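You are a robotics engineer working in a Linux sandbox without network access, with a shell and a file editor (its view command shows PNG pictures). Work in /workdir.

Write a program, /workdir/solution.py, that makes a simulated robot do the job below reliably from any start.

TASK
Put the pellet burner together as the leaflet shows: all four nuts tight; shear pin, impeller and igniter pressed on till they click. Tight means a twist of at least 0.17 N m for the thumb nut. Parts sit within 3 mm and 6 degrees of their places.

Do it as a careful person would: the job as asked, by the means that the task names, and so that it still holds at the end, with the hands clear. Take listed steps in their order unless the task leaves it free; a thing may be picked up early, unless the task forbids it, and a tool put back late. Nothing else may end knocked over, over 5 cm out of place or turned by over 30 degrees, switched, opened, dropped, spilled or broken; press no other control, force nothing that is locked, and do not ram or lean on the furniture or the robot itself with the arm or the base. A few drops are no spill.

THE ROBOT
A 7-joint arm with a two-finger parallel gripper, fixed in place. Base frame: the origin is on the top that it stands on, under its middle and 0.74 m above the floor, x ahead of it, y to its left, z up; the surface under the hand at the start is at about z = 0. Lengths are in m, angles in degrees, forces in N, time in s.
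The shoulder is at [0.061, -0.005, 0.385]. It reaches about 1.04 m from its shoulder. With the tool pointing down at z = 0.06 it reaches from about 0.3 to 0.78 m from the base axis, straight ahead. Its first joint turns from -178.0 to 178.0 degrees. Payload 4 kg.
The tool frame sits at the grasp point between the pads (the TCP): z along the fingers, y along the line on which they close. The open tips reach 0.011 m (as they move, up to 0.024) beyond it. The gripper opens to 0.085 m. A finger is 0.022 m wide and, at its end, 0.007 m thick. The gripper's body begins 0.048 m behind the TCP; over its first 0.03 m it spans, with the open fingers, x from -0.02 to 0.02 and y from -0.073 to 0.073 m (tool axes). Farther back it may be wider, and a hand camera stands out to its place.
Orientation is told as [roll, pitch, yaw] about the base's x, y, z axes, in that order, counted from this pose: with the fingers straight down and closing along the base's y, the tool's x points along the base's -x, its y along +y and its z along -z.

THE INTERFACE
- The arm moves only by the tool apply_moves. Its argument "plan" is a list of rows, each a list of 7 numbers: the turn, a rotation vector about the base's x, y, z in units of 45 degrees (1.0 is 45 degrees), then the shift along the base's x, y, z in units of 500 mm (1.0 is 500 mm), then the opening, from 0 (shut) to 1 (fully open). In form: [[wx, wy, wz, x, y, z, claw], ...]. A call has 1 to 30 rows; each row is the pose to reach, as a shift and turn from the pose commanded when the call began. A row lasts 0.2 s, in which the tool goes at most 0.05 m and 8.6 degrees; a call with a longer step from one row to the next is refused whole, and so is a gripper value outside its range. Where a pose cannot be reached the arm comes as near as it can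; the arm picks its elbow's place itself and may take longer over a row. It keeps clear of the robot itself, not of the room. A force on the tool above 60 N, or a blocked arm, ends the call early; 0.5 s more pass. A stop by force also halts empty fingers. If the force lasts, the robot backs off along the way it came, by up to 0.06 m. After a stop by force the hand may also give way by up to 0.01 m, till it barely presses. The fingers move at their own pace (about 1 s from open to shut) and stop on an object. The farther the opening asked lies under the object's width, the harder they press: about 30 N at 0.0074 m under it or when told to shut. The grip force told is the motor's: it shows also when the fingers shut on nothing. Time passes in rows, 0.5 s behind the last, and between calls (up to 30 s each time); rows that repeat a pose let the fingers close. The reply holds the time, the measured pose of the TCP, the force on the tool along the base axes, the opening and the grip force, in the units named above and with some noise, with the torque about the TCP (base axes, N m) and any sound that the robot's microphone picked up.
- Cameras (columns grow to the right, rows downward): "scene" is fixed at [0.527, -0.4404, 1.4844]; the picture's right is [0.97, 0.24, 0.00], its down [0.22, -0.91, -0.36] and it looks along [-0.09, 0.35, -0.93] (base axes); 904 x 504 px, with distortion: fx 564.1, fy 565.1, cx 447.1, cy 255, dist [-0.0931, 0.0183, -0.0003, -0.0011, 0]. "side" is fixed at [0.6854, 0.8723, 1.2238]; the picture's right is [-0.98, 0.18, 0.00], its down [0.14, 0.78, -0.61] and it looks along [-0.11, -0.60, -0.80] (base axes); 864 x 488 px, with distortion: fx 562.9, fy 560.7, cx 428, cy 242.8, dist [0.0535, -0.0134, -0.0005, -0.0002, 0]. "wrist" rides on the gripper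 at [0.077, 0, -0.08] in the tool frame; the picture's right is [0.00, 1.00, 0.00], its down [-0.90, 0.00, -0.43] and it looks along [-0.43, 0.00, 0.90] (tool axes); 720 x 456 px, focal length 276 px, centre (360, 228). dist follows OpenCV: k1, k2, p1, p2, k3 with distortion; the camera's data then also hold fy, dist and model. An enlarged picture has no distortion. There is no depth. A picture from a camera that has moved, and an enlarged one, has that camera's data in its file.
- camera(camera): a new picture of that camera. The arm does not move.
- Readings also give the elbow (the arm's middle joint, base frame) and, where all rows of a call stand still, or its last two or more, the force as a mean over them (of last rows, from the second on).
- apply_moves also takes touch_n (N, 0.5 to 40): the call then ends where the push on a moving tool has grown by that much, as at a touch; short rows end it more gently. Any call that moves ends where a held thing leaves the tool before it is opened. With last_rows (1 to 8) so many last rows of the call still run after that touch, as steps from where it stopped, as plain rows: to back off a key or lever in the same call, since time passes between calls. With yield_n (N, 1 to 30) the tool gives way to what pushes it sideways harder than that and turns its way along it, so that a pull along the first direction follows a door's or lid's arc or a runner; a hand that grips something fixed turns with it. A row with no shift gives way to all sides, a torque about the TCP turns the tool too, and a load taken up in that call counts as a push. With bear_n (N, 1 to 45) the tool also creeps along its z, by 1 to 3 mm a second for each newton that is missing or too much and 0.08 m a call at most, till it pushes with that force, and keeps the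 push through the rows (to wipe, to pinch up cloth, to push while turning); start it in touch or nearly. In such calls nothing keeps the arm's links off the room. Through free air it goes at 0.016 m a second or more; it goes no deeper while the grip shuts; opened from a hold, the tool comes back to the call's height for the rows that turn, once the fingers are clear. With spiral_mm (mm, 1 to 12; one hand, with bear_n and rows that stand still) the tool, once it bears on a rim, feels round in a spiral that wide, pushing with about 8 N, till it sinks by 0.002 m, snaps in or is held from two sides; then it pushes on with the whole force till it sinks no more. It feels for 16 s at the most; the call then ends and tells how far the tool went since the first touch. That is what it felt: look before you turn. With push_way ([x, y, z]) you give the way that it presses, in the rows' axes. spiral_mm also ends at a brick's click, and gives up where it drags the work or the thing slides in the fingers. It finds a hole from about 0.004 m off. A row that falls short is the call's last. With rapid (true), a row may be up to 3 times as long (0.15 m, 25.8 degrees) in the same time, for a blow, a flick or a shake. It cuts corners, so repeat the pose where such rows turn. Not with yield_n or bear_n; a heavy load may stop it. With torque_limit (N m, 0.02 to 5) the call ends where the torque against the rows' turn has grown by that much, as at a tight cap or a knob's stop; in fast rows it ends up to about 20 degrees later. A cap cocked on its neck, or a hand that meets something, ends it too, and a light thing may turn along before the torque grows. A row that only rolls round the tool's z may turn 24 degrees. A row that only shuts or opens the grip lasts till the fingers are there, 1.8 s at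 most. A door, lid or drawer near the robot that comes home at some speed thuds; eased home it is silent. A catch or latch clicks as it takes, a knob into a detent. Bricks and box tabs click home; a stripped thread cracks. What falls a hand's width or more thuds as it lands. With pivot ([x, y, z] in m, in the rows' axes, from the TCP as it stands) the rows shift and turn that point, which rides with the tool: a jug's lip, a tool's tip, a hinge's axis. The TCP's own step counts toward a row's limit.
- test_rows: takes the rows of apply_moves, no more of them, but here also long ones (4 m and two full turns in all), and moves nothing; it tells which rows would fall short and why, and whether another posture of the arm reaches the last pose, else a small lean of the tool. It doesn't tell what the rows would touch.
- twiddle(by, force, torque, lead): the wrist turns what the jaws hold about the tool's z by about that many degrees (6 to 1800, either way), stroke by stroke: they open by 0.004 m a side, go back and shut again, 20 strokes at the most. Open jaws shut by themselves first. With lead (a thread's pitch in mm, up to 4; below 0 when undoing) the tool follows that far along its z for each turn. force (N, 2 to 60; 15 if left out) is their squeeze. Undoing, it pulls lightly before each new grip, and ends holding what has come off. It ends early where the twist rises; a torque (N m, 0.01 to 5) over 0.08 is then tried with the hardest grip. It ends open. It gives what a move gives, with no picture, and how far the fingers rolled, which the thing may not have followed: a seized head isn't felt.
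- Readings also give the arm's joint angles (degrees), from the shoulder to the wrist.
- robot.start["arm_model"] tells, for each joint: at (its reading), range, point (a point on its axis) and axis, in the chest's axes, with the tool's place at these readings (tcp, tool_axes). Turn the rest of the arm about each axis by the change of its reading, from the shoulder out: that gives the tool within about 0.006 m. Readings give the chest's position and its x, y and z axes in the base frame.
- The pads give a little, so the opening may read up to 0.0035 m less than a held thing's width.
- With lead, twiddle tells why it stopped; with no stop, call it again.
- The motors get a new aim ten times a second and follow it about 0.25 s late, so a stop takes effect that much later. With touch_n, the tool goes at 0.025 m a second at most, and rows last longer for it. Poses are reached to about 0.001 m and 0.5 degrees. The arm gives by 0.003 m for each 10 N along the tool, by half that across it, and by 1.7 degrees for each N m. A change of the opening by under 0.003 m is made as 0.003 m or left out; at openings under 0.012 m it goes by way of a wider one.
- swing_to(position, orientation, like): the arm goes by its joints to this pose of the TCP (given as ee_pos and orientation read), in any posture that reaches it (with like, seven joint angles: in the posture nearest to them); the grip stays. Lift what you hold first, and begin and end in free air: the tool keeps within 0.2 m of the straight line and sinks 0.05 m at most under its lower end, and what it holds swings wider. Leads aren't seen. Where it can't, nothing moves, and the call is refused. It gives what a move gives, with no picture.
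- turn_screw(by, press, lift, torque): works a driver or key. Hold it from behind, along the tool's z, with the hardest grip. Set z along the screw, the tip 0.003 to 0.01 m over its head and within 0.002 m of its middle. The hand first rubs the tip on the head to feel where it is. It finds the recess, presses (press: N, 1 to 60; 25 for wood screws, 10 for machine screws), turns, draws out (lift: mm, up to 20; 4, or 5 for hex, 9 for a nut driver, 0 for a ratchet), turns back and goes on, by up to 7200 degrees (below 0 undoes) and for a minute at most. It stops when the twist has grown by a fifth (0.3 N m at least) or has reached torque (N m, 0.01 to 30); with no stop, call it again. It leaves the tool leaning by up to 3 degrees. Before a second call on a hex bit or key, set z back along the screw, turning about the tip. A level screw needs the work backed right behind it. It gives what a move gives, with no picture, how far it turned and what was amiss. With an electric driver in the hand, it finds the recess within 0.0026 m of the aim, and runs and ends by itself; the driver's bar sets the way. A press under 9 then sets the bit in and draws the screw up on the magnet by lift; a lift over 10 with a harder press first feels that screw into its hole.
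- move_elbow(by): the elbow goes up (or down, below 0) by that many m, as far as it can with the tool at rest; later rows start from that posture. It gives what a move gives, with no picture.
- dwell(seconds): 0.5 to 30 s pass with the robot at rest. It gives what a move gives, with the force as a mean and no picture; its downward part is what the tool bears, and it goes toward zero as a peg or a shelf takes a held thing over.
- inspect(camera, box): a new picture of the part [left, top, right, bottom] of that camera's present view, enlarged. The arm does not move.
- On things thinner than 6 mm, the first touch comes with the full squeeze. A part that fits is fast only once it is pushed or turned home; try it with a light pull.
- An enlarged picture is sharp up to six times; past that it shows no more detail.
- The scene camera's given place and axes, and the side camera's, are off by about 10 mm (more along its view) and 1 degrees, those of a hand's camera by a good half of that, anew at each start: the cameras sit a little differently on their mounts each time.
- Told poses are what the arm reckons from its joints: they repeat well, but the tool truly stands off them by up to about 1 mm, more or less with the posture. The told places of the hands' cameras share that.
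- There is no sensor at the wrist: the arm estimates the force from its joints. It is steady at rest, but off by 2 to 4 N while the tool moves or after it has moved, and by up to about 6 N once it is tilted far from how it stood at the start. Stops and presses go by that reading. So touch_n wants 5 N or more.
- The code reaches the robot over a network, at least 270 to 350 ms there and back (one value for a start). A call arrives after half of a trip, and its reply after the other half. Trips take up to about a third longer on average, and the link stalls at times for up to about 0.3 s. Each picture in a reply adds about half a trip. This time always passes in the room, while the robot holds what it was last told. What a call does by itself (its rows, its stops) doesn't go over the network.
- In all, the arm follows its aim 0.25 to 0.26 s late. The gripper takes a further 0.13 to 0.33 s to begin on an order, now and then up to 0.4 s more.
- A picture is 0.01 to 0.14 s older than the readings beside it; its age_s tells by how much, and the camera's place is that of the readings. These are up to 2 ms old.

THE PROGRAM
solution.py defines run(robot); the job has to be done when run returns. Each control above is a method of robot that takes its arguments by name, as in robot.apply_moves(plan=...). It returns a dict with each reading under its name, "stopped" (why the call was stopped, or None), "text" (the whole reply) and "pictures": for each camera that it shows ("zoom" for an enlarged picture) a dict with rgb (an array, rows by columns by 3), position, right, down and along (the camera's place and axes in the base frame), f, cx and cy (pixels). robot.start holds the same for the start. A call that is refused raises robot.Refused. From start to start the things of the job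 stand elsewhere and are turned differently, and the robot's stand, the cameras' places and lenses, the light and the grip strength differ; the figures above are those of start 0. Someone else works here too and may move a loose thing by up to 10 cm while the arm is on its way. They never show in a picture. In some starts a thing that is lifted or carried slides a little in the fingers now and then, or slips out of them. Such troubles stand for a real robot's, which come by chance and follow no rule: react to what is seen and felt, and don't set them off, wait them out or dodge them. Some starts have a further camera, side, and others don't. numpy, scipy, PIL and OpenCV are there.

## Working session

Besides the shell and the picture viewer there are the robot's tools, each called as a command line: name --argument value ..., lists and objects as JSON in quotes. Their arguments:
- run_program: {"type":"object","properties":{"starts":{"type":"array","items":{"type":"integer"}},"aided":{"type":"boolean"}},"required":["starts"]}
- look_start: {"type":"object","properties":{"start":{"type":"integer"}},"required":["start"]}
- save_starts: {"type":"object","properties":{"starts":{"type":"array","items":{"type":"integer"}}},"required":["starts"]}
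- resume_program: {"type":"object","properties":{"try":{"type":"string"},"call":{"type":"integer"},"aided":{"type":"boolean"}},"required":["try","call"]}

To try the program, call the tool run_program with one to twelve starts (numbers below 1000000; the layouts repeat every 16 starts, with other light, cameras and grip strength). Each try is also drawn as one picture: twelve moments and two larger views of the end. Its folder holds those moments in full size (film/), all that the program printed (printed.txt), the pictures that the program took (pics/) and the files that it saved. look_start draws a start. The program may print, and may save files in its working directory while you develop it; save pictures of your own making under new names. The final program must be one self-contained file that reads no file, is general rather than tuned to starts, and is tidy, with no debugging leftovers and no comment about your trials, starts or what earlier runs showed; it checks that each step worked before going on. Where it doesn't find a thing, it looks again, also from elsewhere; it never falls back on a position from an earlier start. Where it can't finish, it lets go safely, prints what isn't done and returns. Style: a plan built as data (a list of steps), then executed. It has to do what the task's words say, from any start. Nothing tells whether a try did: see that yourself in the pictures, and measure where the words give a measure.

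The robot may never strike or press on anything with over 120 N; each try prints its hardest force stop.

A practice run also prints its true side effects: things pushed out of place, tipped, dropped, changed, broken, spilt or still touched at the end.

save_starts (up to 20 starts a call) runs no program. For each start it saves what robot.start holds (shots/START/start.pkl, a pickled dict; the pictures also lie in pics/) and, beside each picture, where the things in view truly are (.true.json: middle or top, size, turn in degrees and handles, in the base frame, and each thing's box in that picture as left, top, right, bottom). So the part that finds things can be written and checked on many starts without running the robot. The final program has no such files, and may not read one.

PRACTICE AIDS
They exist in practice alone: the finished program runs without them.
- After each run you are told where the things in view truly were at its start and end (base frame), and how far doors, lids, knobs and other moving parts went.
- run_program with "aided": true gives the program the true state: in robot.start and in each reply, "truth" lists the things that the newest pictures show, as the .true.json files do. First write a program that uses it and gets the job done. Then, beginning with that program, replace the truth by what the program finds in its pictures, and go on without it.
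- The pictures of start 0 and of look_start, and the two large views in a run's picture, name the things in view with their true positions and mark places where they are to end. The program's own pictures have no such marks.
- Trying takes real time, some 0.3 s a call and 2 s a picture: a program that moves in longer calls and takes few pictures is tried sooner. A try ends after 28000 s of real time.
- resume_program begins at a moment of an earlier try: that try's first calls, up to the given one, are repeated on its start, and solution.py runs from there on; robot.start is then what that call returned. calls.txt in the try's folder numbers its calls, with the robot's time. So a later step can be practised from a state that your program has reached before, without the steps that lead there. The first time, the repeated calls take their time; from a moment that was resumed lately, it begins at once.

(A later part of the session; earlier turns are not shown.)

```bash
cd /workdir; cat src/c_parts.py src/c_z*.py
```

```text
# ---------------------------------------------------------------- the burner's parts (mm, origin under the middle)

DECK = 60.0      # height of the chassis' top, which is the origin of the chassis
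AXIS = -17.5     # the auger's line on the chassis
FAN_AT, POT_AT, IGNITER_AT = (-20.0, 60.8), (112.3, AXIS), (158.7, 27.7)
FAN_STUDS = [(FAN_AT[0] + d, FAN_AT[1] + d) for d in (-24.6, 24.6)]
POT_STUDS = [(POT_AT[0], AXIS + d) for d in (62.4, -62.4)]
LYING = pose(rotation=turn([0, 90, 0]))


def stud(r, height, x, y, foot=0.0):
    neck = height - 0.6 * r
    return [cylinder(r, foot, neck, x, y, show='s', n=12), cylinder(r, neck, height, x, y, show='t', n=12, top=0.65 * r)]


def corner_holes(z):
    return [line(circle(3.5, x, y, 12), z) for x in (-24.6, 24.6) for y in (-24.6, 24.6)]


def chassis_model():
    pieces = [box(-180.3, 180.3, -97.9, 97.9, -DECK, 0, show='t'), line(circle(20.3, *FAN_AT, 20), 0),
              line(circle(32.7, *POT_AT, 20), 0), line(circle(5.8, *IGNITER_AT, 20), 0),
              box(-52.1, 76.2, AXIS - 16.6, AXIS + 16.6, 0, 4.7, show='t'),
              box(-72.2, -55.3, AXIS - 17.1, AXIS + 17.1, 0, 7, show='t')]
    for side, fan, pot in zip((-1, 1), FAN_STUDS, POT_STUDS):
        def span(a, b):
            return sorted((AXIS + side * a, AXIS + side * b))
        pieces += stud(4, 16.1, -145.6, AXIS + side * 36.1) + stud(2.5, 46, *fan) + stud(2.5, 17.2, *pot)
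        pieces += [box(-52.1, 76.2, *span(16.6, 20.6), 0, 17.4, show='s'),
                   loft(rect(-52.1, 76.2, *span(16.6, 20.6)), 17.4, rect(-52.1, 76.2, *span(16.6, 18.7)), 21.2,
                        show='t'),
                   box(-54.9, -51.4, *span(21, 26.5), 0, 8, show=''), box(75.4, 78.9, *span(21, 26.5), 0, 8, show='')]
        pieces += [box(x - 12, x + 12, *sorted((side * 97.9, side * 121)), -DECK, 7 - DECK, show='') for x in (-130, 130)]
    return Model(pieces)


def fan_model():
    return Model([box(-30, 30, -30, 30, 0, 25, 'dark'), line(circle(26.9, n=32), 25),
                  cylinder(9.8, 24, 25.2, colour='blue', show='t')] + corner_holes(25))


def guard_model():
    rings = [line(circle(r), 6.8) for r in (21.4, 18.8, 14.4, 11.7)]
    return Model([box(-30, 30, -30, 30, 0, 6.8, 'blue', 'fs'), line(square(30), 8)] + rings + corner_holes(8))


def pot_model():
    return Model([cylinder(27.9, 0, 5, show='f', n=32, top=31.1), cylinder(31.1, 5, 59.3, 0, 0, 'dark', 'st', 32),
                  line(circle(28, n=32), 59.3), box(-12, 12, -74.2, 74.2, 42.7, 45.7, 'dark', 't')]
                 + [line(circle(3.6, 0, y, 12), 45.7) for y in (-62.3, 62.3)])


def nut_model():
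    return Model([cylinder(6.6, 0, 11.8, colour='yellow', show='fs'), cylinder(12.6, 11.8, 23, colour='yellow', n=12),
                  line(circle(2.8, n=12), 23)])


def bearing_model():
    return Model([box(-5.9, 5.9, -15, 15, 0, 12, 'white'), box(-5.9, 5.9, -15, -6.9, 12, 27.6, 'white', 'st'),
                  box(-5.9, 5.9, 6.9, 15, 12, 27.6, 'white', 'st')])


def motor_model():
    return Model([box(-21.7, 21.7, -46, 46, 0, 4, 'grey', 't'), box(-21.4, 21.4, -24.7, 24.7, 4, 37.8, 'grey', 'st'),
                  box(-19.5, 19.5, -8, 22, 37.8, 58, 'grey', 'st'), box(-12.9, 12.9, -23.7, -8, 40, 54.7, 'orange', 't'),
                  cylinder(8, 58, 62.3, 0, 6, 'yellow'), *stud(2.5, 74, 0, 6, 62.3),
                  box(21.4, 56, -8.6, 8.6, 4, 11.3, 'grey', 'st'), box(21.4, 56, -8.6, -6.7, 11.3, 23.2, show='st'),
                  box(21.4, 56, 6.7, 8.6, 11.3, 23.2, show='st'), line(circle(3.5, 43, 0, 12), 11.3),
                  line(circle(5, 0, -36.1, 12), 4), line(circle(5, 0, 36.1, 12), 4)])


def auger_model():
    """Its origin is the middle of the pin hole; it lies along x."""
    pieces = [box(-11.8, 15.4, -6, 6, -5.9, 5.9, 'grey'), cylinder(5.9, 15.4, 174.6, 0, 0, 'grey', 'st').moved(LYING),
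              line(circle(3.4, n=12), 5.9), line(circle(3.4, n=12), -5.9, -1)]
    turns = np.linspace(0, 5, 101)
    out = np.c_[0 * turns, np.cos(2 * np.pi * turns), np.sin(2 * np.pi * turns)]
    for start in (51.9, 54.0):
        rim = (13.9 * out + np.outer(start + 24 * turns, [1, 0, 0])) * MM
        pieces.append(Piece(np.hstack([rim[:-1], rim[1:], out[:-1], out[1:], np.zeros((100, 1))])))
    return Model(pieces)


def impeller_model():
    blade = box(7, 26.2, -7.05, 7.05, -0.9, 0.9, 'white').moved(pose([0, 0, 4.8 * MM], turn([29.7, 0, 0])))
    return Model([cylinder(8, 0, 21.2, colour='white', show='st')] + [blade.moved(pose(yaw=60 * k)) for k in range(6)])


def pin_model():
    return Model([cylinder(2.6, 0, 18, show='fs', n=12), cylinder(8.85, 18, 30.5, colour='red')])


def igniter_model():
    return Model([cylinder(4.5, 0, 48, show='fs', n=12), cylinder(8.6, 48, 72.5, colour='white', show='fs'),
                  cylinder(8.6, 72.5, 76.4, colour='white', top=5.1)])


def cover_model():
    return Model([box(-62.1, 62.1, -24.4, 24.4, 36.4, 39.3, 'red', 't'), box(-62.1, 62.1, -24.4, -21.5, 0, 39.2, 'red', 'fs'),
                  box(-62.1, 62.1, 21.5, 24.4, 0, 39.2, 'red', 'fs'), box(-50.1, -18.3, -15.9, 15.9, 39.3, 46.8, show='st'),
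                  line(square(13.2, -34.2), 46.8)])


def spreader_model():
    return Model([cylinder(26.2, 0, 8.5, show='fs'), cylinder(31.2, 8.5, 11.6), cylinder(27.4, 31.8, 42.1, colour='steel', n=32),
                  cylinder(27, 42.1, 46, colour='steel', show='', top=8), cylinder(20, 11.6, 31.8, show='')])


def funnel_model():
    return Model([loft(square(10.8), 0, square(12.2), 9, show='f'), loft(square(14.2), 9, square(26), 32, show=''),
                  box(-26.1, 26.1, -26.1, 26.1, 32, 46.1, 'grey', 'ft'), line(square(24), 46.1)])


def block_model():
    return Model([box(-39.9, 39.9, -20.1, 20.1, 0, 56, 'wood')])


def rest_model():
    """The low wooden rest of the auger."""
    return Model([box(-85.5, 85.5, -22.5, 22.5, 0, 6, 'wood', 't'), box(-78.5, -56.5, -22.5, 22.5, 6, 14, 'wood', 't')])


def mug_model():
    return Model([cylinder(38.5, 0, 94, colour='yellow'), line(circle(35), 94)])


def leaflet_model():
    sheet = box(-210, 210, 0, 299, -2, 0, show='t').moved(pose([0, 0, 6 * MM], turn([60, 0, 0])))
    return Model([sheet, box(-210, 210, 0, 190, 0, 6, show=''), box(-210, 210, 140, 190, 6, 235, show='')])


def base_model():
    """The robot's own foot, plate, column and mast."""
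    return Model([cylinder(122, 0, 69), box(-127, 122, -131, 217, 69, 103), cylinder(55, 103, 430, 60, 0, n=12),
                  cylinder(52, 103, 120, -55, 168, n=12), cylinder(38, 120, 900, -55, 168, n=12)])


def room_model():
    """The table that the chassis is screwed to, and the wall behind it."""
    return Model([box(-650, 650, -425, 450, -DECK - 300, -DECK), box(-1200, 1200, 450, 900, -DECK, 1500)])


def at_mm(x, y, z):
    return pose(np.array([x, y, z]) * MM)


IN_STAND = {'igniter': at_mm(-20, 0, 8), 'pin': at_mm(20, 0, 38)}
CHASSIS, LEAFLET, BASE, ROOM = chassis_model(), leaflet_model(), base_model(), room_model()
MAST, MUG_HANDLE = Model([cylinder(58, 120, 1100, -55, 168, n=12)]), Model([cylinder(72, 15, 85, n=12)])


def hand_boxes(opening):
    """Boxes (x0, x1, y0, y1, z0, z1; mm in the tool frame) round the hand and wrist at this opening (m)."""
    half, tip = opening / MM / 2, tip_reach(opening) / MM
    knuckle = 57 + 0.39 * half
    finger = [(-11, 11, half, half + 7.5, tip - 20, tip), (-11, 11, half, half + 13, tip - 38, tip - 20),
              (-14, 14, half + 3, half + 24, tip - 48, tip - 38), (-20, 20, half + 2, half + 31, tip - 62, tip - 48),
              (-20, 20, 0, knuckle, -95, min(tip - 62, -48))]
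    mirrored = [(x0, x1, -y1, -y0, z0, z1) for x0, x1, y0, y1, z0, z1 in finger]
    body = [(-40, 40, -42, 42, -142, -68), (-47, 47, -47, 47, -355, -142), (30, 108, -24, 24, -122, -68),
            (-64, -30, -28, 28, -135, -68), (30, 88, -52, 52, -180, -135)]
    return np.array(finger + mirrored + body)


def tip_reach(opening):
    """How far the finger tips stand beyond the tool point at this opening."""
    return (np.sqrt(57.15 ** 2 - (opening / MM / 2 - 4.9) ** 2) - 32.4) * MM


@functools.cache
def finger_model(opening):
    return Model([box(*b, show='') for b in hand_boxes(opening)[[0, 1, 2, 3, 5, 6, 7, 8]]])


# ---------------------------------------------------------------- kinds of things and how to hold them

ANY_WAY, SQUARE, ALONG_X, ALONG_Y = tuple(range(0, 360, 10)), (0, 90, 180, 270), (0, 180), (90, 270)


@dataclass
class Grip:
    """Pads that close to width along one of the headings, on centre, their tips depth below it (mm, part's frame)."""
    width: float
    centre: tuple
    depth: float
    headings: tuple
    cost: float = 0.0
    slides: tuple = (0,)     # other places for the pads along the faces
    roll: int = 18           # how far the hand may come leaning over one finger
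    squares: bool = True     # whether the pads then turn the part square to themselves as they shut


@dataclass(eq=False)
class Kind:
    name: str
    model: Model
    colour: str
    period: int            # the turn after which it looks and fits the same; 0 if it is round
    usual: float           # how well a clear picture of it matches
    balance: tuple = ()    # its centre of mass, in mm
    grips: tuple = ()
    count: int = 1
    lift: float = 0.0      # height of its origin when it lies on the table, in mm

    def rests(self):
        """The poses in which it can lie on a level surface, from upright to upside down."""
        points, rests = self.model.wire, {}
        for normal in np.unique(ConvexHull(points).equations[:, :3].round(3), axis=0):
            tilt, side = np.degrees([np.arccos(np.clip(-normal[2], -1, 1)), np.arctan2(normal[1], normal[0])])
            T = pose(rotation=turn([0, tilt, 0])) @ pose(yaw=-side * (1 < tilt < 179))
            lying, (x, y, _) = apply(T, points) / MM, apply(T, self.balance)
            foot = cv2.convexHull(np.float32(lying[lying[:, 2] < lying[:, 2].min() + 0.4, :2]))
            if cv2.pointPolygonTest(foot, (x, y), True) > -1 and cv2.arcLength(foot, True) > 20:
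                T = T if self.period else pose(rotation=turn([0, tilt, 0]))
                key = round(tilt / 12), round(wrap(side + 1, self.period or 1) / 25) * (6 < tilt < 174)
                rests.setdefault(key, []).append((cv2.contourArea(foot), shifted(T, -lying[:, 2].min() * MM * UP)))
        return [max(rests[key], key=lambda rest: rest[0])[1] for key in sorted(rests)]


KINDS = {kind.name: kind for kind in (
    Kind('fan', fan_model(), 'dark', 90, 0.66, (0, 0, 12), (Grip(60, (0, 0, 16), 8, SQUARE, slides=(0, -17, 17)),)),
    Kind('pot', pot_model(), 'dark', 180, 0.74, (0, 0, 28), (Grip(62.2, (0, 0, 54.5), 6.5, ANY_WAY, roll=12),)),
    Kind('guard', guard_model(), 'blue', 90, 0.75, (0, 0, 4), (Grip(60, (0, 0, 5), 3, SQUARE, slides=(0, -21, 21), roll=0),)),
    Kind('nut', nut_model(), 'yellow', 0, 0.8, (0, 0, 14), (Grip(24.7, (0, 0, 17.4), 8, ANY_WAY),), count=4),
    Kind('bearing', bearing_model(), 'white', 180, 0.7, (0, 0, 12),
         (Grip(11.8, (0, 0, 17), 7.5, ALONG_X, 0.3), Grip(30, (0, 0, 19), 8.5, ALONG_Y))),
    Kind('motor', motor_model(), 'grey', 360, 0.66, (2, 0, 25),
         (Grip(49.4, (0, 0, 29), 10, ALONG_Y), Grip(42.8, (0, 0, 32), 6.5, ALONG_X, 0.5))),
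    Kind('auger', auger_model(), 'steel', 360, 0.48, (88, 0, 0),
         (Grip(12, (19, 0, 0), 4, ALONG_Y, slides=(0, -3, 3, -6, 6), roll=30),
          Grip(11.8, (36, 0, 0), 3, ALONG_Y, 2, roll=42, squares=False)), lift=17),
    Kind('impeller', impeller_model(), 'white', 60, 0.68, (0, 0, 8), (Grip(16, (0, 0, 16.5), 5.8, ANY_WAY, roll=6),)),
    Kind('pin', pin_model(), 'red', 0, 0.7, (0, 0, 19), (Grip(17.7, (0, 0, 25), 5.3, ANY_WAY, roll=6),), count=0),
    Kind('igniter', igniter_model(), 'white', 0, 0.7, (0, 0, 47), (Grip(17.2, (0, 0, 62), 9, ANY_WAY, roll=6),), count=0),
    Kind('cover', cover_model(), 'red', 360, 0.88, (0, 0, 27),
         (Grip(48.8, (0, 0, 30), 10, ALONG_Y, slides=(0, -15, 15, -30, 30, -45, 45), roll=30),)),
    Kind('spreader', spreader_model(), 'steel', 0, 0.72, (0, 0, 22), (Grip(54.8, (0, 0, 37), 8, ANY_WAY, roll=12),)),
    Kind('funnel', funnel_model(), 'grey', 90, 0.8, (0, 0, 28), (Grip(52.2, (0, 0, 39), 8, SQUARE, slides=(0, -12, 12)),)),
    Kind('stand', block_model(), 'wood', 360, 0.8),
    Kind('rest', rest_model(), 'wood', 360, 0.6),
    Kind('mug', mug_model(), 'yellow', 0, 0.7))}


def filled_stand(names):
    """The wooden stand as it looks with these parts in it."""
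    heads = [piece.moved(IN_STAND[name]) for name in names for piece in KINDS[name].model.pieces[1:]]
    return Model(KINDS['stand'].model.pieces + heads)
```

```bash
cd /workdir; cat src/d_vision.py src/d_w_search.py
```

```text
# ---------------------------------------------------------------- pictures and fitting

WRIST_CAMERA = pose([0.077, 0, -0.07935], np.array([[0, -0.90275, -0.43016], [1, 0, 0], [0, -0.43016, 0.90275]]))
WRIST_F, WRIST_SIZE = 276.1, np.array([720.0, 456.0])


class Camera:
    """The wrist camera, whose true place is its told place moved by mount."""

    def __init__(self, told, mount, opening, f=WRIST_F, centre=WRIST_SIZE / 2, size=WRIST_SIZE):
        self.told, self.tool = told, told @ inverse(WRIST_CAMERA)
        self.f, self.centre, self.size = f, centre, size
        self.fingers = (finger_model(round(opening, 3)), self.tool)
        self.set_mount(mount)

    def set_mount(self, mount):
        self.camera = self.told @ mount
        self.eye = self.camera[:3, 3]

    def local(self, points):
        return (points - self.eye) @ self.camera[:3, :3]

    def project(self, points):
        q = self.local(points)
        return q[..., :2] / np.maximum(q[..., 2:], 1e-3) * self.f + self.centre

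    def pixel(self, point):
        """The size of a pixel at this point."""
        return max(self.local(point)[2], 0.02) / self.f

    def inside(self, uv, margin=2):
        return np.all((uv > margin) & (uv < self.size - margin), axis=-1)

    def on_level(self, uv, z):
        rays = np.c_[(uv - self.centre) / self.f, np.ones(len(uv))] @ self.camera[:3, :3].T
        return self.eye + rays * ((z - self.eye[2]) / np.minimum(rays[:, 2:], -1e-3))

    def sees(self, points, others=()):
        """Which points lie in the picture and behind neither the fingers nor the other (model, pose) pairs."""
        seen = self.inside(self.project(points))
        for (model, T), grow in [(self.fingers, 1 * MM)] + [(other, -0.25 * MM) for other in others]:
            back = inverse(T)
            eye, local = apply(back, self.eye), apply(back, points)
            ways = unit(local - eye)
            near = seen & (np.linalg.norm(np.cross(ways, model.middle - eye), axis=1) < model.radius + 2 * MM)
            if near.any():
                seen[near] = ~model.hides(eye, local[near], grow)
        return seen


class View(Camera):
    """A wrist picture."""

    def __init__(self, picture, mount, opening):
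        axes = np.stack([picture['right'], picture['down'], picture['along']], 1)
        self.rgb = np.asarray(picture['rgb'])
        super().__init__(pose(picture['position'], Rotation.from_matrix(axes).as_matrix()), mount, opening, picture['f'],
                         np.array([picture['cx'], picture['cy']]), np.array(self.rgb.shape[1::-1]))
        self.log = cv2.GaussianBlur(np.log(self.rgb.astype(np.float32) + 20), (0, 0), 0.7)
        self.slopes = [cv2.Sobel(self.log, cv2.CV_32F, k, 1 - k, scale=0.125) for k in (1, 0)]
        self.grain = float(np.median(np.linalg.norm(self.slopes[0][::3, ::3], axis=2))) + 0.002
        self.fields = {}

    def covered(self, things, margin=2):
        """A mask of the pixels that the (model, pose) pairs cover."""
        mask = np.zeros(self.rgb.shape[:2], np.uint8)
        for model, T in things:
            for solid in model.solids:
                corners = apply(T, solid.corners)
                if self.local(corners)[:, 2].max() > 0.02:
                    uv = np.clip(self.project(corners), -20000, 20000)
                    cv2.fillConvexPoly(mask, cv2.convexHull(np.int32(uv)), 1)
        return cv2.dilate(mask, np.ones((2 * margin + 1,) * 2, np.uint8)) > 0

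    def field(self, blur):
        """Edge direction at each pixel as a doubled-angle vector whose length tells how clear the edge is."""
        blur = round(max(blur, 0.6), 1)
        if blur not in self.fields:
            gx, gy = self.slopes
            xx, yy, xy = (gx * gx).sum(2), (gy * gy).sum(2), (gx * gy).sum(2)
            power = xx + yy
            clear = 1 / (power + (3 * self.grain) ** 2)
            spread = cv2.GaussianBlur(np.dstack([(xx - yy) * clear, 2 * xy * clear, power * clear]), (0, 0), blur)
            self.fields[blur] = spread[..., :2] / (0.6 * spread[..., 2:] + 0.4) * ~self.covered([self.fingers])[..., None]
        return self.fields[blur]


def sample(image, u, v):
    return cv2.remap(image, np.float32(u - 0.5), np.float32(v - 0.5), cv2.INTER_LINEAR)


def outline(model, T, view, gap, others=None):
    """Points (in the model's frame) every gap along the edges that the view shows, and the edges' normals in the
    picture.  With others None, only the model itself may hide them."""
    eye, e = apply(inverse(T), view.eye), model.edges
    first, second = (((eye - e[:, :3]) * e[:, k:k + 3]).sum(1) > 0 for k in (6, 9))
    e = e[np.where(e[:, 12] > 0, first != second, first | second)]
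    along = e[:, 3:6] - e[:, :3]
    length = np.linalg.norm(np.cross(along, unit(eye - e[:, :3])), axis=1) + 1e-9
    ends = np.cumsum(length)
    marks = np.arange(gap / 2, ends[-1], gap)
    index = np.searchsorted(ends, marks)
    points = e[index, 3:6] - along[index] * ((ends[index] - marks) / length[index])[:, None]
    keep = ~model.hides(eye, points)
    if others is not None:
        keep &= view.sees(apply(T, points), others)
    points, along = points[keep], unit(along[index][keep])
    way = unit(view.project(apply(T, points + 1e-4 * along)) - view.project(apply(T, points)))
    return points, np.c_[-way[:, 1], way[:, 0]]


def doubled(normals):
    return np.c_[normals[:, 0] ** 2 - normals[:, 1] ** 2, 2 * normals[:, 0] * normals[:, 1]]


def scan(model, T, shifts, view, blur, gap, others=None):
    """How well the model's edges match the picture at pose T moved by each of the shifts (1 is perfect)."""
    points, normals = outline(model, T, view, gap, others)
    if len(points) < 5:
        return np.zeros(len(shifts))
    q = np.float32(view.local(apply(T, points)))
    directions = view.field(blur / view.pixel(apply(T, model.middle)))
    wanted, scores = np.float32(doubled(normals) - doubled(normals).mean(0)).ravel(), []
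    for part in np.array_split(np.float32(shifts @ view.camera[:3, :3]), len(shifts) // 20000 + 1):
        scale = view.f / np.maximum(q[:, 2] + part[:, 2:], 1e-3)
        u, v = ((q[:, k] + part[:, k:k + 1]) * scale + view.centre[k] for k in (0, 1))
        scores.append(sample(directions, u, v).reshape(len(part), -1) @ wanted / len(points))
    return np.concatenate(scores)


def grid(*spans, step):
    """All points within plus or minus the spans."""
    axes = [np.arange(-int(span / step), int(span / step) + 1) * step for span in spans]
    return np.stack(np.meshgrid(*axes, indexing='ij'), -1).reshape(-1, len(spans))


def find_edges(view, uv, normals, reach):
    """Offset along each normal to the likeliest edge within reach pixels, and how clear that edge is."""
    steps = np.arange(-np.ceil(reach) - 1, np.ceil(reach) + 1.1, 0.5)
    across = np.c_[normals[:, 1], -normals[:, 0]]
    spots = uv[:, None] + normals[:, None] * steps[:, None]
    profile = sum(sample(view.log, *np.moveaxis(spots + k * across[:, None], 2, 0)) for k in (-1.5, 0, 1.5)) / 3
    slope = np.linalg.norm(profile[:, 2:] - profile[:, :-2], axis=2)
    before, here, after, steps = slope[:, :-2], slope[:, 1:-1], slope[:, 2:], steps[2:-2]
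    merit = np.where((here >= before) & (here > after), np.sqrt(here) * np.exp(-1.4 * (steps / reach) ** 2), 0)
    best = (np.arange(len(uv)), merit.argmax(1))
    bend = np.minimum(before[best] - 2 * here[best] + after[best], -1e-9)
    clear = np.clip((here[best] - 1.5 * view.grain) / (8 * view.grain), 0, 1) * (merit[best] > 0)
    return steps[best[1]] + np.clip(0.25 * (before[best] - after[best]) / bend, -0.5, 0.5), clear


def edge_misses(model, T, view, reach, others):
    """Edge points, the normals of their planes of sight, how far beside them the picture's edges lie, weights."""
    pixel = view.pixel(apply(T, model.middle))
    gap = max(3 * pixel, model.radius / 60)
    points, normals = outline(model, T, view, gap, others)
    if len(points) == 0:
        return np.zeros((0, 3)), np.zeros((0, 3)), np.zeros(0), np.zeros(0)
    points = apply(T, points)
    uv, depth = view.project(points), view.local(points)[:, 2]
    offset, clear = find_edges(view, uv, normals, max(reach / pixel, 1.8))
    lateral = np.c_[normals, -((uv - view.centre) / view.f * normals).sum(1)] @ view.camera[:3, :3].T
    noise = 0.15 * MM + 0.2 * depth / view.f
    return points, lateral, offset * depth / view.f, clear * gap / (5 * MM) / noise ** 2


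def robust_solve(J, miss, weight, scale, stiffness, strain):
    """Least squares that disregards misses well beyond scale, with a spring on each unknown."""
    step = np.zeros(J.shape[1])
    for soft in (4, 2, 1, 1, 1):
        w = weight / (1 + ((miss - J @ step) / (soft * scale)) ** 2) ** 2
        step = np.linalg.solve(J.T @ (J * w[:, None]) + np.diag(stiffness), J.T @ (w * miss) - stiffness * strain)
    return step


def spread(x, y, z, roll, pitch, yaw):
    """How far a fit may stray from its first guess: mm along and degrees about three axes."""
    return np.r_[np.array([x, y, z]) * MM, np.radians([roll, pitch, yaw])]


def refine(model, T, views, stray, reaches, others=(), axes=np.eye(3), guess=None, pivot=None):
    """Moves pose T until the model's edges lie on those of the views; stray tells how far from guess, in axes."""
    guess = T if guess is None else guess
    pivot = model.middle if pivot is None else pivot
    for reach in reaches:
        found = [edge_misses(model, T, view, reach * MM, others) for view in views]
        points, lateral, miss, weight = (np.concatenate(column) for column in zip(*found))
        centre = apply(T, pivot)
        J = np.hstack([lateral @ axes, np.cross(points - centre, lateral) @ axes])
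        strain = np.r_[(centre - apply(guess, pivot)) @ axes, np.radians(turn_of(T @ inverse(guess))) @ axes]
        scale = max(0.4 * reach * MM, 0.7 * min(view.pixel(centre) for view in views))
        step = robust_solve(J, miss, weight, scale, 1 / stray ** 2, strain)
        T = pose(centre + axes @ step[:3], turn(np.degrees(axes @ step[3:]))) @ shifted(T, -centre)
    return T


def match(model, T, views, others=()):
    """The share of the model's visible edges that the views bear out, and the share of them that is visible."""
    hits, seen, whole = 0.0, 0, 0
    for view in views:
        pixel = view.pixel(apply(T, model.middle))
        gap = max(2 * pixel, model.radius / 60)
        points, normals = outline(model, T, view, gap)
        shown = view.sees(apply(T, points), others)
        whole += len(points)
        if shown.any():
            uv, normals = view.project(apply(T, points[shown])), normals[shown]
            slack = max(0.35 * MM / pixel, 0.9)
            offset, clear = find_edges(view, uv, normals, 2.5 * slack)
            uv = uv + normals * offset[:, None]
            facing = (unit(sample(view.field(0.8), uv[:, :1], uv[:, 1:])[:, 0]) * doubled(normals)).sum(1)
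            hits += (np.minimum(2 * clear, 1) * (facing > 0.75) * np.exp(-0.5 * (offset / slack) ** 2)).sum()
            seen += shown.sum()
    return hits / max(seen, 1), seen / max(whole, 1)


def fit_chassis(view, guess, reach):
    """The chassis' pose in one view whose camera may be off, within about reach of the guess."""
    shifts = grid(reach, reach, reach, step=reach / 7)
    best = shifts[scan(CHASSIS, guess, shifts, view, reach / 10, 8 * MM, ()).argmax()]
    return refine(CHASSIS, shifted(guess, best), [view], spread(10, 10, 10, 1.5, 1.5, 2), (6, 5, 4, 3, 2, 1.5, 1, 1))


def find_chassis(view):
    """The likeliest pose of the chassis in a view from high above, and how well it matches."""
    below = view.on_level(view.centre[None], DECK * MM)[0]
    shifts = grid(0.6, 0.6, 0, step=0.01)
    shifts = shifts[view.inside(view.project(below + shifts), 20)]
    trials = []
    for yaw in range(0, 360, 3):
        scores = scan(CHASSIS, pose(below, yaw=yaw), shifts, view, 5 * MM, 22 * MM)
        trials.append((scores.max(), pose(below + shifts[scores.argmax()], yaw=yaw)))
    trials.sort(key=lambda trial: -trial[0])
    places = [T @ pose(yaw=half) for _, T in trials[:12] for half in (0, 180)]
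    fits = [refine(CHASSIS, T, [view], spread(20, 20, 15, 0.7, 0.7, 5), (14, 10, 7, 5, 3, 3)) for T in places]
    return max(((T, np.prod(np.power(match(CHASSIS, T, [view]), [1, 0.3]))) for T in fits), key=lambda fit: fit[1])


def calibrate(views, fits):
    """The level chassis' pose and the camera's offset from its told place that explain the chassis' fits best."""
    marks = grid(0.16, 0.08, 0, step=0.04)
    shown = [view.inside(view.project(apply(T, marks))) for view, T in zip(views, fits)]
    seen = [view.local(apply(T, marks[keep])) for view, T, keep in zip(views, fits, shown)]

    def unpack(x):
        return pose([x[0], x[1], DECK * MM], yaw=x[2]), pose(x[3:6], turn(x[6:9]))

    def misses(x):
        chassis, mount = unpack(x)
        rows = [x[3:6] / 0.02, x[6:9] / 2]
        for view, keep, q in zip(views, shown, seen):
            p = apply(inverse(view.told @ mount) @ chassis, marks[keep])
            rows.append(((p[:, :2] / p[:, 2:] - q[:, :2] / q[:, 2:]) / 0.004).ravel())
        return np.concatenate(rows)

    return unpack(least_squares(misses, np.r_[fits[0][:2, 3], yaw_of(fits[0]), np.zeros(6)], x_scale='jac',
                                loss='soft_l1', f_scale=0.5).x)
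# ---------------------------------------------------------------- finding things on the table

HUES = {'table': (0, 0), 'grey': (-0.145, 0.13), 'yellow': (0, -0.46), 'red': (0.8, 0.06), 'blue': (-0.57, 0.53),
        'wood': (0.12, -0.16)}


def colour_masks(view, table):
    """A mask for each colour name; table holds points that show the bare table for the most part."""
    smooth = cv2.GaussianBlur(np.log(view.rgb.astype(np.float32) + 12), (0, 0), 1.5)
    uv = view.project(table)
    smooth -= np.median(sample(smooth, uv[:, :1], uv[:, 1:])[:, 0], 0)
    light, hue = smooth[..., 1], smooth[..., ::2] - smooth[..., 1:2]
    nearest = np.argmin([np.linalg.norm(hue - np.float32(value), axis=2) for value in HUES.values()], 0)
    masks = {name: nearest == k for k, name in enumerate(HUES)}
    masks['grey'] |= masks['table'] & (np.abs(light) > 0.9)
    masks['dark'], masks['white'] = masks['grey'] & (light < -0.3), masks['grey'] & (light > 0.1)
    masks['steel'] = masks['grey'] & (light > -0.8)
    masks['orange'] = masks['red'] | masks['yellow'] | masks['wood']
    return masks


def mask_at(mask, uv):
    column, row = np.clip(uv, 0, np.array(mask.shape[::-1]) - 1).astype(int).T
    return mask[row, column]


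def colour_match(model, T, view, masks, others):
    """The share of the model's coloured faces that has the right colour in the view."""
    eye = apply(inverse(T), view.eye)
    points = model.low + (model.high - model.low) * np.random.default_rng(0).random((400, 3))
    entry = model.entry(eye, points)
    shown = np.isfinite(entry.min(1)) & view.sees(apply(T, points), others)
    colours = np.array([solid.colour or '' for solid in model.solids])[entry.argmin(1)][shown]
    uv = view.project(apply(T, points[shown]))
    right = sum(mask_at(masks[colour], uv[colours == colour]).sum() for colour in set(colours) - {''})
    return right / max((colours != '').sum(), 1)


def search(kind, model, rest, view, masks, spots, others):
    """Likely poses, with their scores, of a part that lies like rest with its middle over one of the spots."""
    middle = apply(rest, model.middle)
    grown = cv2.morphologyEx(np.uint8(masks[kind.colour]), cv2.MORPH_OPEN, np.ones((3, 3), np.uint8))
    grown = cv2.dilate(grown, np.ones((7, 7), np.uint8)) > 0
    spots = spots[mask_at(grown, view.project(spots + middle[2] * UP))]
    cells = np.unique(np.floor(spots[:, :2] / 0.08), axis=0, return_inverse=True)[1]
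    yaws = np.arange(0, max(kind.period, 1), min(15, 0.42 / model.radius))
    trials = []
    for cell in set(cells):
        here = spots[cells == cell]
        centre, best = here.mean(0), []
        for yaw in yaws:
            T = pose(centre, yaw=yaw) @ shifted(rest, -middle * [1, 1, 0])
            scores = scan(model, T, here - centre, view, 1.6 * MM, model.radius / 10)
            best.append((scores.max(), shifted(T, here[scores.argmax()] - centre)))
        trials += sorted(best, key=lambda trial: -trial[0])[:3]
    found = []
    for _, T in sorted(trials, key=lambda trial: -trial[0])[:6 + 3 * kind.count]:
        T = refine(model, T, [view], spread(5, 5, 1, 0.5, 0.5, 8), (4, 3, 2, 2), others)
        hit, seen = match(model, T, [view], others)
        found.append((hit / kind.usual * min(1, seen / 0.75) * colour_match(model, T, view, masks, others) ** 0.5, T))
    return found


def find_leaflet(chassis, views):
    """It stands behind the fan's side of the chassis and faces it."""
    shifts = grid(0.25, 0.07, 0, step=0.005) @ chassis[:3, :3].T
    trials = []
    for yaw in range(-12, 13, 2):
        T = chassis @ pose([0, 0.24, -DECK * MM], yaw=yaw)
        scores = sum(scan(LEAFLET, T, shifts, view, 3 * MM, 8 * MM) for view in views)
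        trials.append((scores.max(), shifted(T, shifts[scores.argmax()])))
    T = max(trials, key=lambda trial: trial[0])[1]
    return refine(LEAFLET, T, views, spread(10, 10, 0.1, 0.01, 0.01, 3), (8, 6, 4, 3))
```

```bash
cd /workdir; cat src/e_arm.py src/f_bench.py
```

```text
# ---------------------------------------------------------------- the arm

FINGERS_DOWN = np.diag([-1.0, 1.0, -1.0])
FULL_OPENING = 0.085
WRIST_LENGTH, UPPER_ARM, FOREARM, ARM_RADIUS = 0.3095, 0.4208, 0.3144, 0.055
NEAREST, FARTHEST = 0.2455, 0.727     # from the shoulder to the wrist


class Trouble(Exception):
    """Something did not go as meant; the step is taken up anew."""


class Kinematics:
    """The arm with its elbow up."""

    def __init__(self, start):
        model, chest = start['arm_model'], np.array(start['chest position'])
        self.at = np.array(model['at'])
        self.points, self.axes = np.array(model['point']) + chest, unit(model['axis'])
        self.tool = pose(np.array(model['tcp']) + chest, Rotation.from_matrix(np.array(model['tool_axes']).T).as_matrix())
        self.shoulder = np.r_[self.points[0, :2], self.points[1, 2]]

    def forward(self, joints):
        """The tool's pose, and a point on each joint's axis with its direction."""
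        R, t, points, axes = np.eye(3), np.zeros(3), np.zeros((7, 3)), np.zeros((7, 3))
        for j in range(7):
            points[j], axes[j] = R @ self.points[j] + t, R @ self.axes[j]
            R = R @ turn(self.axes[j] * (joints[j] - self.at[j]))
            t = points[j] - R @ self.points[j]
        return pose(t, R) @ self.tool, points, axes

    def bearing(self, point):
        return np.degrees(np.arctan2(point[1] - self.shoulder[1], point[0] - self.shoulder[0]))

    def stretch(self, T):
        """Distance from the shoulder to the wrist."""
        return np.linalg.norm(T[:3, 3] - WRIST_LENGTH * T[:3, 2] - self.shoulder)

    def posture(self, T):
        """Joint angles for this tool pose, or for the nearest one within reach; the joints' ranges are not heeded."""
        wrist = T[:3, 3] - WRIST_LENGTH * T[:3, 2]
        a, b, d = UPPER_ARM, FOREARM, np.clip(self.stretch(T), 0.2, 0.73)
        lean = np.arccos(unit(wrist - self.shoulder)[2]) - np.arccos((a * a + d * d - b * b) / (2 * a * d))
        elbow = np.pi - np.arccos((a * a + b * b - d * d) / (2 * a * b))
        joints = np.array([self.bearing(wrist), np.degrees(lean), 0, np.degrees(elbow), 0, 0, 0])
        M = self.forward(joints)[0][:3, :3].T @ T[:3, :3]
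        joints[4:] = -np.degrees([np.arctan2(-M[1, 2], -M[0, 2]), -np.arccos(np.clip(M[2, 2], -1, 1)),
                                  np.arctan2(-M[2, 1], M[2, 0])])
        return joints

    def strain(self, T):
        """How near this tool pose takes the arm to its limits: 0 at ease, inf beyond them."""
        d = self.stretch(T)
        if not NEAREST < d < FARTHEST:
            return np.inf
        q = np.abs(self.posture(T))
        if q[0] > 150 or q[4] > 100 or not 5 < q[5] < 110 or q[6] > 165:
            return np.inf
        excess = [(NEAREST + 0.008 - d) / 0.006, (d - FARTHEST + 0.03) / 0.015, (q[4] - 50) / 40, (12 - q[5]) / 7,
                  (q[6] - 125) / 25]
        return q[6] / 400 + np.maximum(excess, 0).sum()

    def lift_strain(self, T):
        """The strain at this pose and on the way straight up from it."""
        below = self.shoulder[2] - (T[2, 3] - WRIST_LENGTH * T[2, 2])
        return max(self.strain(T), self.strain(shifted(T, np.clip(below, 0, 0.1) * UP)))

    def way(self, A, B):
        """Tool poses from A to B as all joints turn evenly."""
        first, last = self.posture(A), self.posture(B)
        count = int(np.abs((last - first) / [3, 3, 3, 3, 8, 8, 12]).max()) + 2
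        return [A, *(self.forward(joints)[0] for joints in np.linspace(first, last, count)[1:-1]), B]

    def within_reach(self, T):
        """The pose moved in or out until the arm reaches it."""
        outward = heading(self.bearing(T[:3, 3] - WRIST_LENGTH * T[:3, 2]))
        for _ in range(40):
            d = self.stretch(T)
            T = shifted(T, outward * 0.005 * (int(d < NEAREST) - int(d > FARTHEST)))
        return T


def hand_pose(place, camera_side, lean=0.0):
    """The tool at place, fingers down, its camera on the side of that heading, the fingers leaning towards it."""
    return pose(place, turn([0, 0, camera_side + 180]) @ turn([0, lean, 0]) @ FINGERS_DOWN)


def between(A, B, share):
    return pose(A[:3, 3] + share * (B[:3, 3] - A[:3, 3]), turn(share * turn_of(B @ inverse(A))) @ A[:3, :3])


def strides(path, step, angle):
    """Poses along a path, evenly spaced so that no stride is longer than step or angle."""
    costs = [max(apart(A, B) / step, angle_between(A, B) / angle, 1e-6) for A, B in zip(path, path[1:])]
    ends = np.cumsum(costs)
    marks = np.linspace(0, ends[-1], int(np.ceil(ends[-1])) + 1)[1:]
    legs = np.minimum(np.searchsorted(ends, marks), len(costs) - 1)
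    return [between(path[k], path[k + 1], 1 - (ends[k] - mark) / costs[k]) for k, mark in zip(legs, marks)]


class Arm:
    """Moves and readings, in the frame of the wrist camera's told poses."""

    def __init__(self, robot):
        self.robot, self.kinematics = robot, Kinematics(robot.start)
        self.mount, self.offset, self.opening = np.eye(4), np.zeros(3), robot.start['grip_width']
        self.heard = ''
        self.note(robot.start)

    def note(self, reply):
        rotation = Rotation.from_euler('xyz', reply['orientation'], degrees=True).as_matrix() @ FINGERS_DOWN
        self.aim = self.tool = pose(np.array(reply['ee_pos']) + self.offset, rotation)
        self.reply, self.stopped, self.joints = reply, reply['stopped'], np.array(reply['joint angles'])
        self.width, self.force = reply['grip_width'], np.array(reply['force'])
        self.heard += reply['text'].lower()
        return reply

    def call(self, control, **arguments):
        try:
            return self.note(getattr(self.robot, control)(**arguments))
        except self.robot.Refused as refusal:
            raise Trouble(f'{control} was refused: {refusal}')

    def send(self, poses, **options):
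        """One call through these poses.  The commanded pose is not told, so it is kept track of as aim."""
        share = float(np.clip(self.opening / FULL_OPENING, 0, 1))
        turns = [turn_of(T @ inverse(self.aim)) for T in poses]
        rows = [[*map(float, w / 45), *map(float, (T[:3, 3] - self.aim[:3, 3]) / 0.5), share] for w, T in zip(turns, poses)]
        self.call('apply_moves', plan=rows, **options)
        self.aimed_at(poses[-1])

    def aimed_at(self, T):
        if not self.stopped and apart(self.tool, T) < 1.5 * MM:
            self.aim = between(T, self.tool, 0.2)

    def follow(self, path, step=0.045, angle=8.0, **options):
        """Goes along the poses of a path; False if the move was stopped."""
        poses = strides([self.aim, *path], step, angle)
        while poses:
            turned = [angle_between(self.aim, T) > 160 for T in poses[:30]]
            count = turned.index(True) if any(turned) else len(turned)
            self.send(poses[:count], **options)
            if self.stopped:
                return False
            poses = strides([self.aim, *poses[count:]], step * 1.05, angle * 1.05) if poses[count:] else []
        return True

    def go(self, path, **options):
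        if not self.follow(path, **options):
            raise Trouble(f'a move was stopped: {self.stopped}')

    def swing(self, T):
        """Goes by the joints, into the posture with the elbow up."""
        angles = Rotation.from_matrix(T[:3, :3] @ FINGERS_DOWN).as_euler('xyz', degrees=True)
        try:
            self.note(self.robot.swing_to(position=(T[:3, 3] - self.offset).tolist(), orientation=angles.tolist(),
                                          like=self.kinematics.posture(T).tolist()))
        except self.robot.Refused:
            self.follow(self.kinematics.way(self.aim, T)[1:])
        if self.stopped:
            raise Trouble(f'a swing was stopped: {self.stopped}')

    def grip(self, opening):
        self.opening = opening
        self.send([self.aim])

    def view(self, picture):
        view = View(picture, self.mount, self.width)
        change = 0.3 * (view.tool[:3, 3] - self.tool[:3, 3])
        self.offset, self.tool, self.aim = self.offset + change, shifted(self.tool, change), shifted(self.aim, change)
        return view

    def enlarged(self, low, high):
        return self.robot.inspect(camera='wrist', box=[float(v) for v in (*low, *high)])['pictures']['zoom']

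    def look(self, points=None, margin=0.0):
        """A wrist picture, enlarged round the given points if there are any."""
        if points is not None:
            camera = Camera(self.tool @ WRIST_CAMERA, self.mount, self.width)
            uv, room = camera.project(points), margin / np.maximum(camera.local(points)[:, 2:], 0.02) * WRIST_F
            low, high = np.clip((uv - room).min(0), 0, WRIST_SIZE), np.clip((uv + room).max(0), 0, WRIST_SIZE)
            half = WRIST_SIZE / min(5.0, (WRIST_SIZE / np.maximum(high - low, 1)).min()) / 2
            if half[0] < 0.43 * WRIST_SIZE[0]:
                middle = np.clip((low + high) / 2, half, WRIST_SIZE - half)
                return self.view(self.enlarged(middle - half, middle + half))
        return self.view(self.robot.camera(camera='wrist')['pictures']['wrist'])

    def panorama(self):
        """The whole wrist picture at twice its size, put together from four enlargements."""
        half = WRIST_SIZE / 2
        tiles = [[self.enlarged(half * (x, y), half * (x + 1, y + 1)) for x in (0, 1)] for y in (0, 1)]
        return self.view({**tiles[0][0], 'rgb': np.vstack([np.hstack([tile['rgb'] for tile in row]) for row in tiles])})
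# ---------------------------------------------------------------- what is where, and what the arm would touch

@dataclass(eq=False)
class Thing:
    kind: Kind
    pose: np.ndarray
    score: float = 1.0
    seated: np.ndarray = None      # its pose on the chassis once it is fitted

    @property
    def body(self):
        return self.kind.model, self.pose

    @property
    def middle(self):
        return apply(self.pose, self.kind.model.middle)

    @property
    def corners(self):
        return apply(self.pose, self.kind.model.wire)


CORNER_PICKS = np.array(list(itertools.product((0, 1), (2, 3), (4, 5))))


def gap(boxes, frame, bodies, most):
    """The least distance, up to most, from boxes (rows of x0, x1, y0, y1, z0, z1 in frame) to (model, pose) pairs."""
    low, high = boxes[:, 0::2], boxes[:, 1::2]
    outer_low, outer_high = low.min(0) - most, high.max(0) + most
    corners, back = boxes[:, CORNER_PICKS].reshape(-1, 3), inverse(frame)
    for model, T in bodies:
        M = back @ T
        middle = apply(M, model.middle)
        if np.linalg.norm(middle - np.clip(middle, outer_low, outer_high)) > model.radius:
            continue
        most = min(most, model.distance(apply(inverse(M), corners)).min())
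        points = apply(M, model.wire)
        points = points[np.all((points > outer_low) & (points < outer_high), axis=1)][:, None]
        if len(points):
            over = np.maximum(low - points, points - high)
            most = min(most, (np.linalg.norm(np.maximum(over, 0), axis=2) + np.minimum(over.max(2), 0)).min())
    return most


def bounds(model):
    return np.stack([model.wire.min(0), model.wire.max(0)], 1).reshape(1, 6)


class Bench:
    def __init__(self, kinematics, chassis):
        self.kinematics, self.chassis, self.leaflet, self.things = kinematics, chassis, None, []

    def named(self, name, fitted=False):
        return [thing for thing in self.things if thing.kind.name == name and (thing.seated is not None) == fitted]

    def loose(self):
        return [thing for thing in self.things if thing.seated is None]

    def place_chassis(self, T):
        self.chassis = T
        for thing in self.things:
            if thing.seated is not None:
                thing.pose = T @ thing.seated

    def furniture(self):
        return [(CHASSIS, self.chassis), (BASE, np.eye(4))] + [(LEAFLET, self.leaflet)] * (self.leaflet is not None)

    def bodies(self, but=()):
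        return self.furniture() + [thing.body for thing in self.things if thing not in but]

    def obstacles(self, but=()):
        handles = [(MUG_HANDLE, mug.pose) for mug in self.named('mug')]
        return self.bodies(but) + handles + [(ROOM, self.chassis)]

    def spots(self, step):
        """Places on the table within the arm's reach."""
        spots = apply(self.chassis, grid(0.64, 0.43, 0, step=step) + [0, 0.012, -DECK * MM]) * [1, 1, 0]
        return spots[np.linalg.norm(spots - self.kinematics.shoulder, axis=1) < 1.08]

    def hand_gap(self, tool, opening, but=(), most=0.008):
        return gap(hand_boxes(opening) * MM, tool, self.obstacles(but), most)

    def arm_gap(self, tool):
        """How far the upper arm and the forearm stay from what is tall."""
        joints = self.kinematics.forward(self.kinematics.posture(tool))[1]
        points = dotted(joints[[1, 3]], joints[[3, 5]], 0.02)
        tall = [(ROOM, self.chassis), (MAST, np.eye(4))] + self.furniture()[2:]
        return min(model.distance(apply(inverse(T), points)).min() for model, T in tall) - ARM_RADIUS


# ---------------------------------------------------------------- choosing a hold

LEANS = sorted({sign * lean for lean in (0, 2, 5, 8, 12, 16, *range(20, 60, 5), *range(60, 181, 10)) for sign in (1, -1)})
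PAD_HALF_WIDTH = 11.0
STEEPEST = 0.56      # cosine of the farthest that the fingers may lean from straight down


@dataclass
class Hold:
    """The tool's pose in a part's frame before and after the pads shut, and the width of the part there."""
    coming: np.ndarray
    tool: np.ndarray
    width: float
    cost: float = 0.0


def tool_tilt(T):
    return 180 - tilt_of(T)


def pad_place(grip, lean, height, down):
    """How far aside and how deep (mm) the pads go, their tips above the table and the part's lowest free place."""
    aside, sine, cosine = np.array([0, -4, 4, -7, 7, -9, 9]), np.sin(np.radians(lean)), np.cos(np.radians(lean))
    depth = height - PAD_HALF_WIDTH * abs(down[0]) + aside * down[0] - abs(down[1]) * (grip.width / 2 + 12)
    depth = np.minimum(depth / down[2], grip.depth)
    if abs(lean) <= 45:
        depth = np.minimum(depth, (grip.depth - PAD_HALF_WIDTH * abs(sine) - aside * sine) / cosine)
    best = np.argmax(np.minimum(depth, 5) + 0.2 * depth - 0.25 * abs(aside))
    return aside[best], depth[best]


def possible_holds(thing, rolled):
    """The holds that come square on to the thing, or those that come rolled."""
    R, holds = thing.pose[:3, :3], []
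    for grip in thing.kind.grips:
        rolls = [roll for roll in range(-grip.roll, grip.roll + 1, 6) if bool(roll) == rolled]
        for side, slide, roll in itertools.product(grip.headings, grip.slides, rolls):
            centre, leaning = (grip.centre + slide * heading(side + 90)) * MM, turn(roll * heading(side + 90))
            height = max(apply(thing.pose, centre)[2] / MM - 2.0, grip.depth)
            for lean in LEANS if abs(R[2] @ leaning @ heading(side)) < 0.75 else ():
                square_on = hand_pose(centre, side + 90, lean)[:3, :3]
                down = -(R @ leaning @ square_on)[2]
                aside, depth = pad_place(grip, lean, height, down) if down[2] > STEEPEST else (0, 0)
                if depth > 0.8:
                    reach = pose([-aside * MM, 0, depth * MM - tip_reach(grip.width * MM)])
                    coming = pose(centre, leaning @ square_on) @ reach
                    cost = grip.cost + (abs(lean) + tool_tilt(thing.pose @ coming)) / 24 + abs(roll) / 6 + abs(slide) / 25
                    holds.append(Hold(coming, pose(centre, square_on) @ reach if grip.squares else coming, grip.width * MM, cost))
    return holds


def backed(tool, distance):
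    return shifted(tool, -distance * tool[:3, 2])


def hover_over(thing, tool):
    """The tool drawn back along its fingers until it has the thing in full view."""
    reach = (thing.corners - tool[:3, 3]) @ tool[:3, 2]
    return backed(tool, max(0.06, 0.045 - reach.min()))


def pick_cost(bench, thing, hold):
    """What speaks against taking the thing with this hold, and the opening to come with."""
    tool = thing.pose @ hold.coming
    hover = hover_over(thing, tool)
    cost = max(map(bench.kinematics.lift_strain, (tool, hover)))
    if np.isfinite(cost) and bench.arm_gap(tool) > 0.01:
        if gap(hand_boxes(hold.width + 3 * MM) * MM, thing.pose @ hold.tool, [thing.body], MM) < 0:
            return np.inf, None
        for extra, play in enumerate((7, 4.5, 2.5, 1.2)):
            opening = min(hold.width + 2 * (play + angle_between(hold.coming, hold.tool) * hold.width * 5) * MM, FULL_OPENING)
            least = bench.hand_gap(tool, opening, [thing])
            if least > 0.8 * MM and gap(hand_boxes(opening) * MM, tool, [thing.body], MM) > 0.5 * MM:
                way = min(bench.hand_gap(between(tool, hover, share), opening, [thing]) for share in (0.25, 0.5, 0.75, 1))
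                if way > max(4 - 1.5 * extra, 0.8) * MM:
                    return cost + (0, 0.7, 2.5, 8)[extra] + max(0, 5 - way / MM) / 4, opening
    return np.inf, None


def set_cost(bench, thing, tool, width):
    """What speaks against letting go of the thing with the tool there, and the opening for it."""
    cost = max(bench.kinematics.lift_strain(tool), bench.kinematics.strain(backed(tool, 0.045)))
    if np.isfinite(cost) and bench.arm_gap(tool) > 0.01:
        for extra, play in enumerate((5, 2.5)):
            opening = min(width + 2 * play * MM, FULL_OPENING)
            poses = [(tool, width), (tool, opening), (backed(tool, 0.015), opening), (backed(tool, 0.04), opening)]
            least = min(bench.hand_gap(T, span, [thing]) for T, span in poses)
            if least > (1.2 - 0.7 * extra) * MM:
                return cost + 0.7 * extra + max(0, 4 - least / MM) / 4, opening
    return np.inf, None


def alike_turns(kind):
    """The turns about its axis with which a part of this kind sits the same."""
    return ANY_WAY if kind.period <= 60 else range(0, 360, kind.period)


def cheapest(options, further_cost, best=None):
    """Of (cost, option) pairs, the (cost, option, detail) that is cheapest with its further cost, unless best is."""
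    for cost, option in sorted(options, key=lambda pair: pair[0]):
        if best and cost >= best[0]:
            break
        more, detail = further_cost(option)
        if cost + more < (best[0] if best else np.inf):
            best = (cost + more, option, detail)
    return best


def best_rest(kind, hold):
    """The most upright way of lying on the table in which a part that is held so can be let go; None if there is none."""
    hand = apply(hold.tool, (hand_boxes(hold.width + 0.01) * MM)[:, CORNER_PICKS].reshape(-1, 3))
    for rest in kind.rests:
        turns = [rest @ pose(yaw=yaw) for yaw in alike_turns(kind)]
        T = min(turns, key=lambda T: tool_tilt(T @ hold.tool))
        if -(T @ hold.tool)[2, 2] > STEEPEST and apply(T, hand)[:, 2].min() > 0.5 * MM:
            return T
    return None


def parking_place(bench, thing, hold, rest):
    """A pose like rest on the table, well clear of everything and easily reached, and the opening to let go with."""
    model, spots = thing.kind.model, bench.spots(0.03)
    rest = shifted(rest, -apply(rest, model.middle) * [1, 1, 0] - apply(rest, model.wire)[:, 2].min() * UP)
    others = bench.obstacles([thing])[:-1]
    free = np.min([other.distance(apply(inverse(T), spots + 0.004 * UP)) for other, T in others], 0)
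    edge = np.min([0.65, 0.42] - np.abs(apply(inverse(bench.chassis), spots)[:, :2]), axis=1)
    radius = np.linalg.norm((spots - bench.kinematics.shoulder)[:, :2], axis=1)
    costs = (np.abs(radius - 0.48) / 0.15 + np.maximum(model.radius + 0.07 - np.minimum(free, edge - 0.04), 0) / 0.02
             + np.linalg.norm(spots - thing.middle, axis=1))
    options = [(costs[k], pose(spots[k], yaw=yaw) @ rest) for k in np.argsort(costs)[:40] for yaw in range(0, 360, 30)]

    def cost_of(T):
        cost, opening = set_cost(bench, thing, T @ hold.tool, hold.width)
        return cost + (np.inf if gap(bounds(model), T, others, 0.02) < 0.015 else 0), opening

    best = cheapest(options, cost_of)
    if best is None:
        raise Trouble(f'there is no room to lay the {thing.kind.name} down')
    return best[1:]
```

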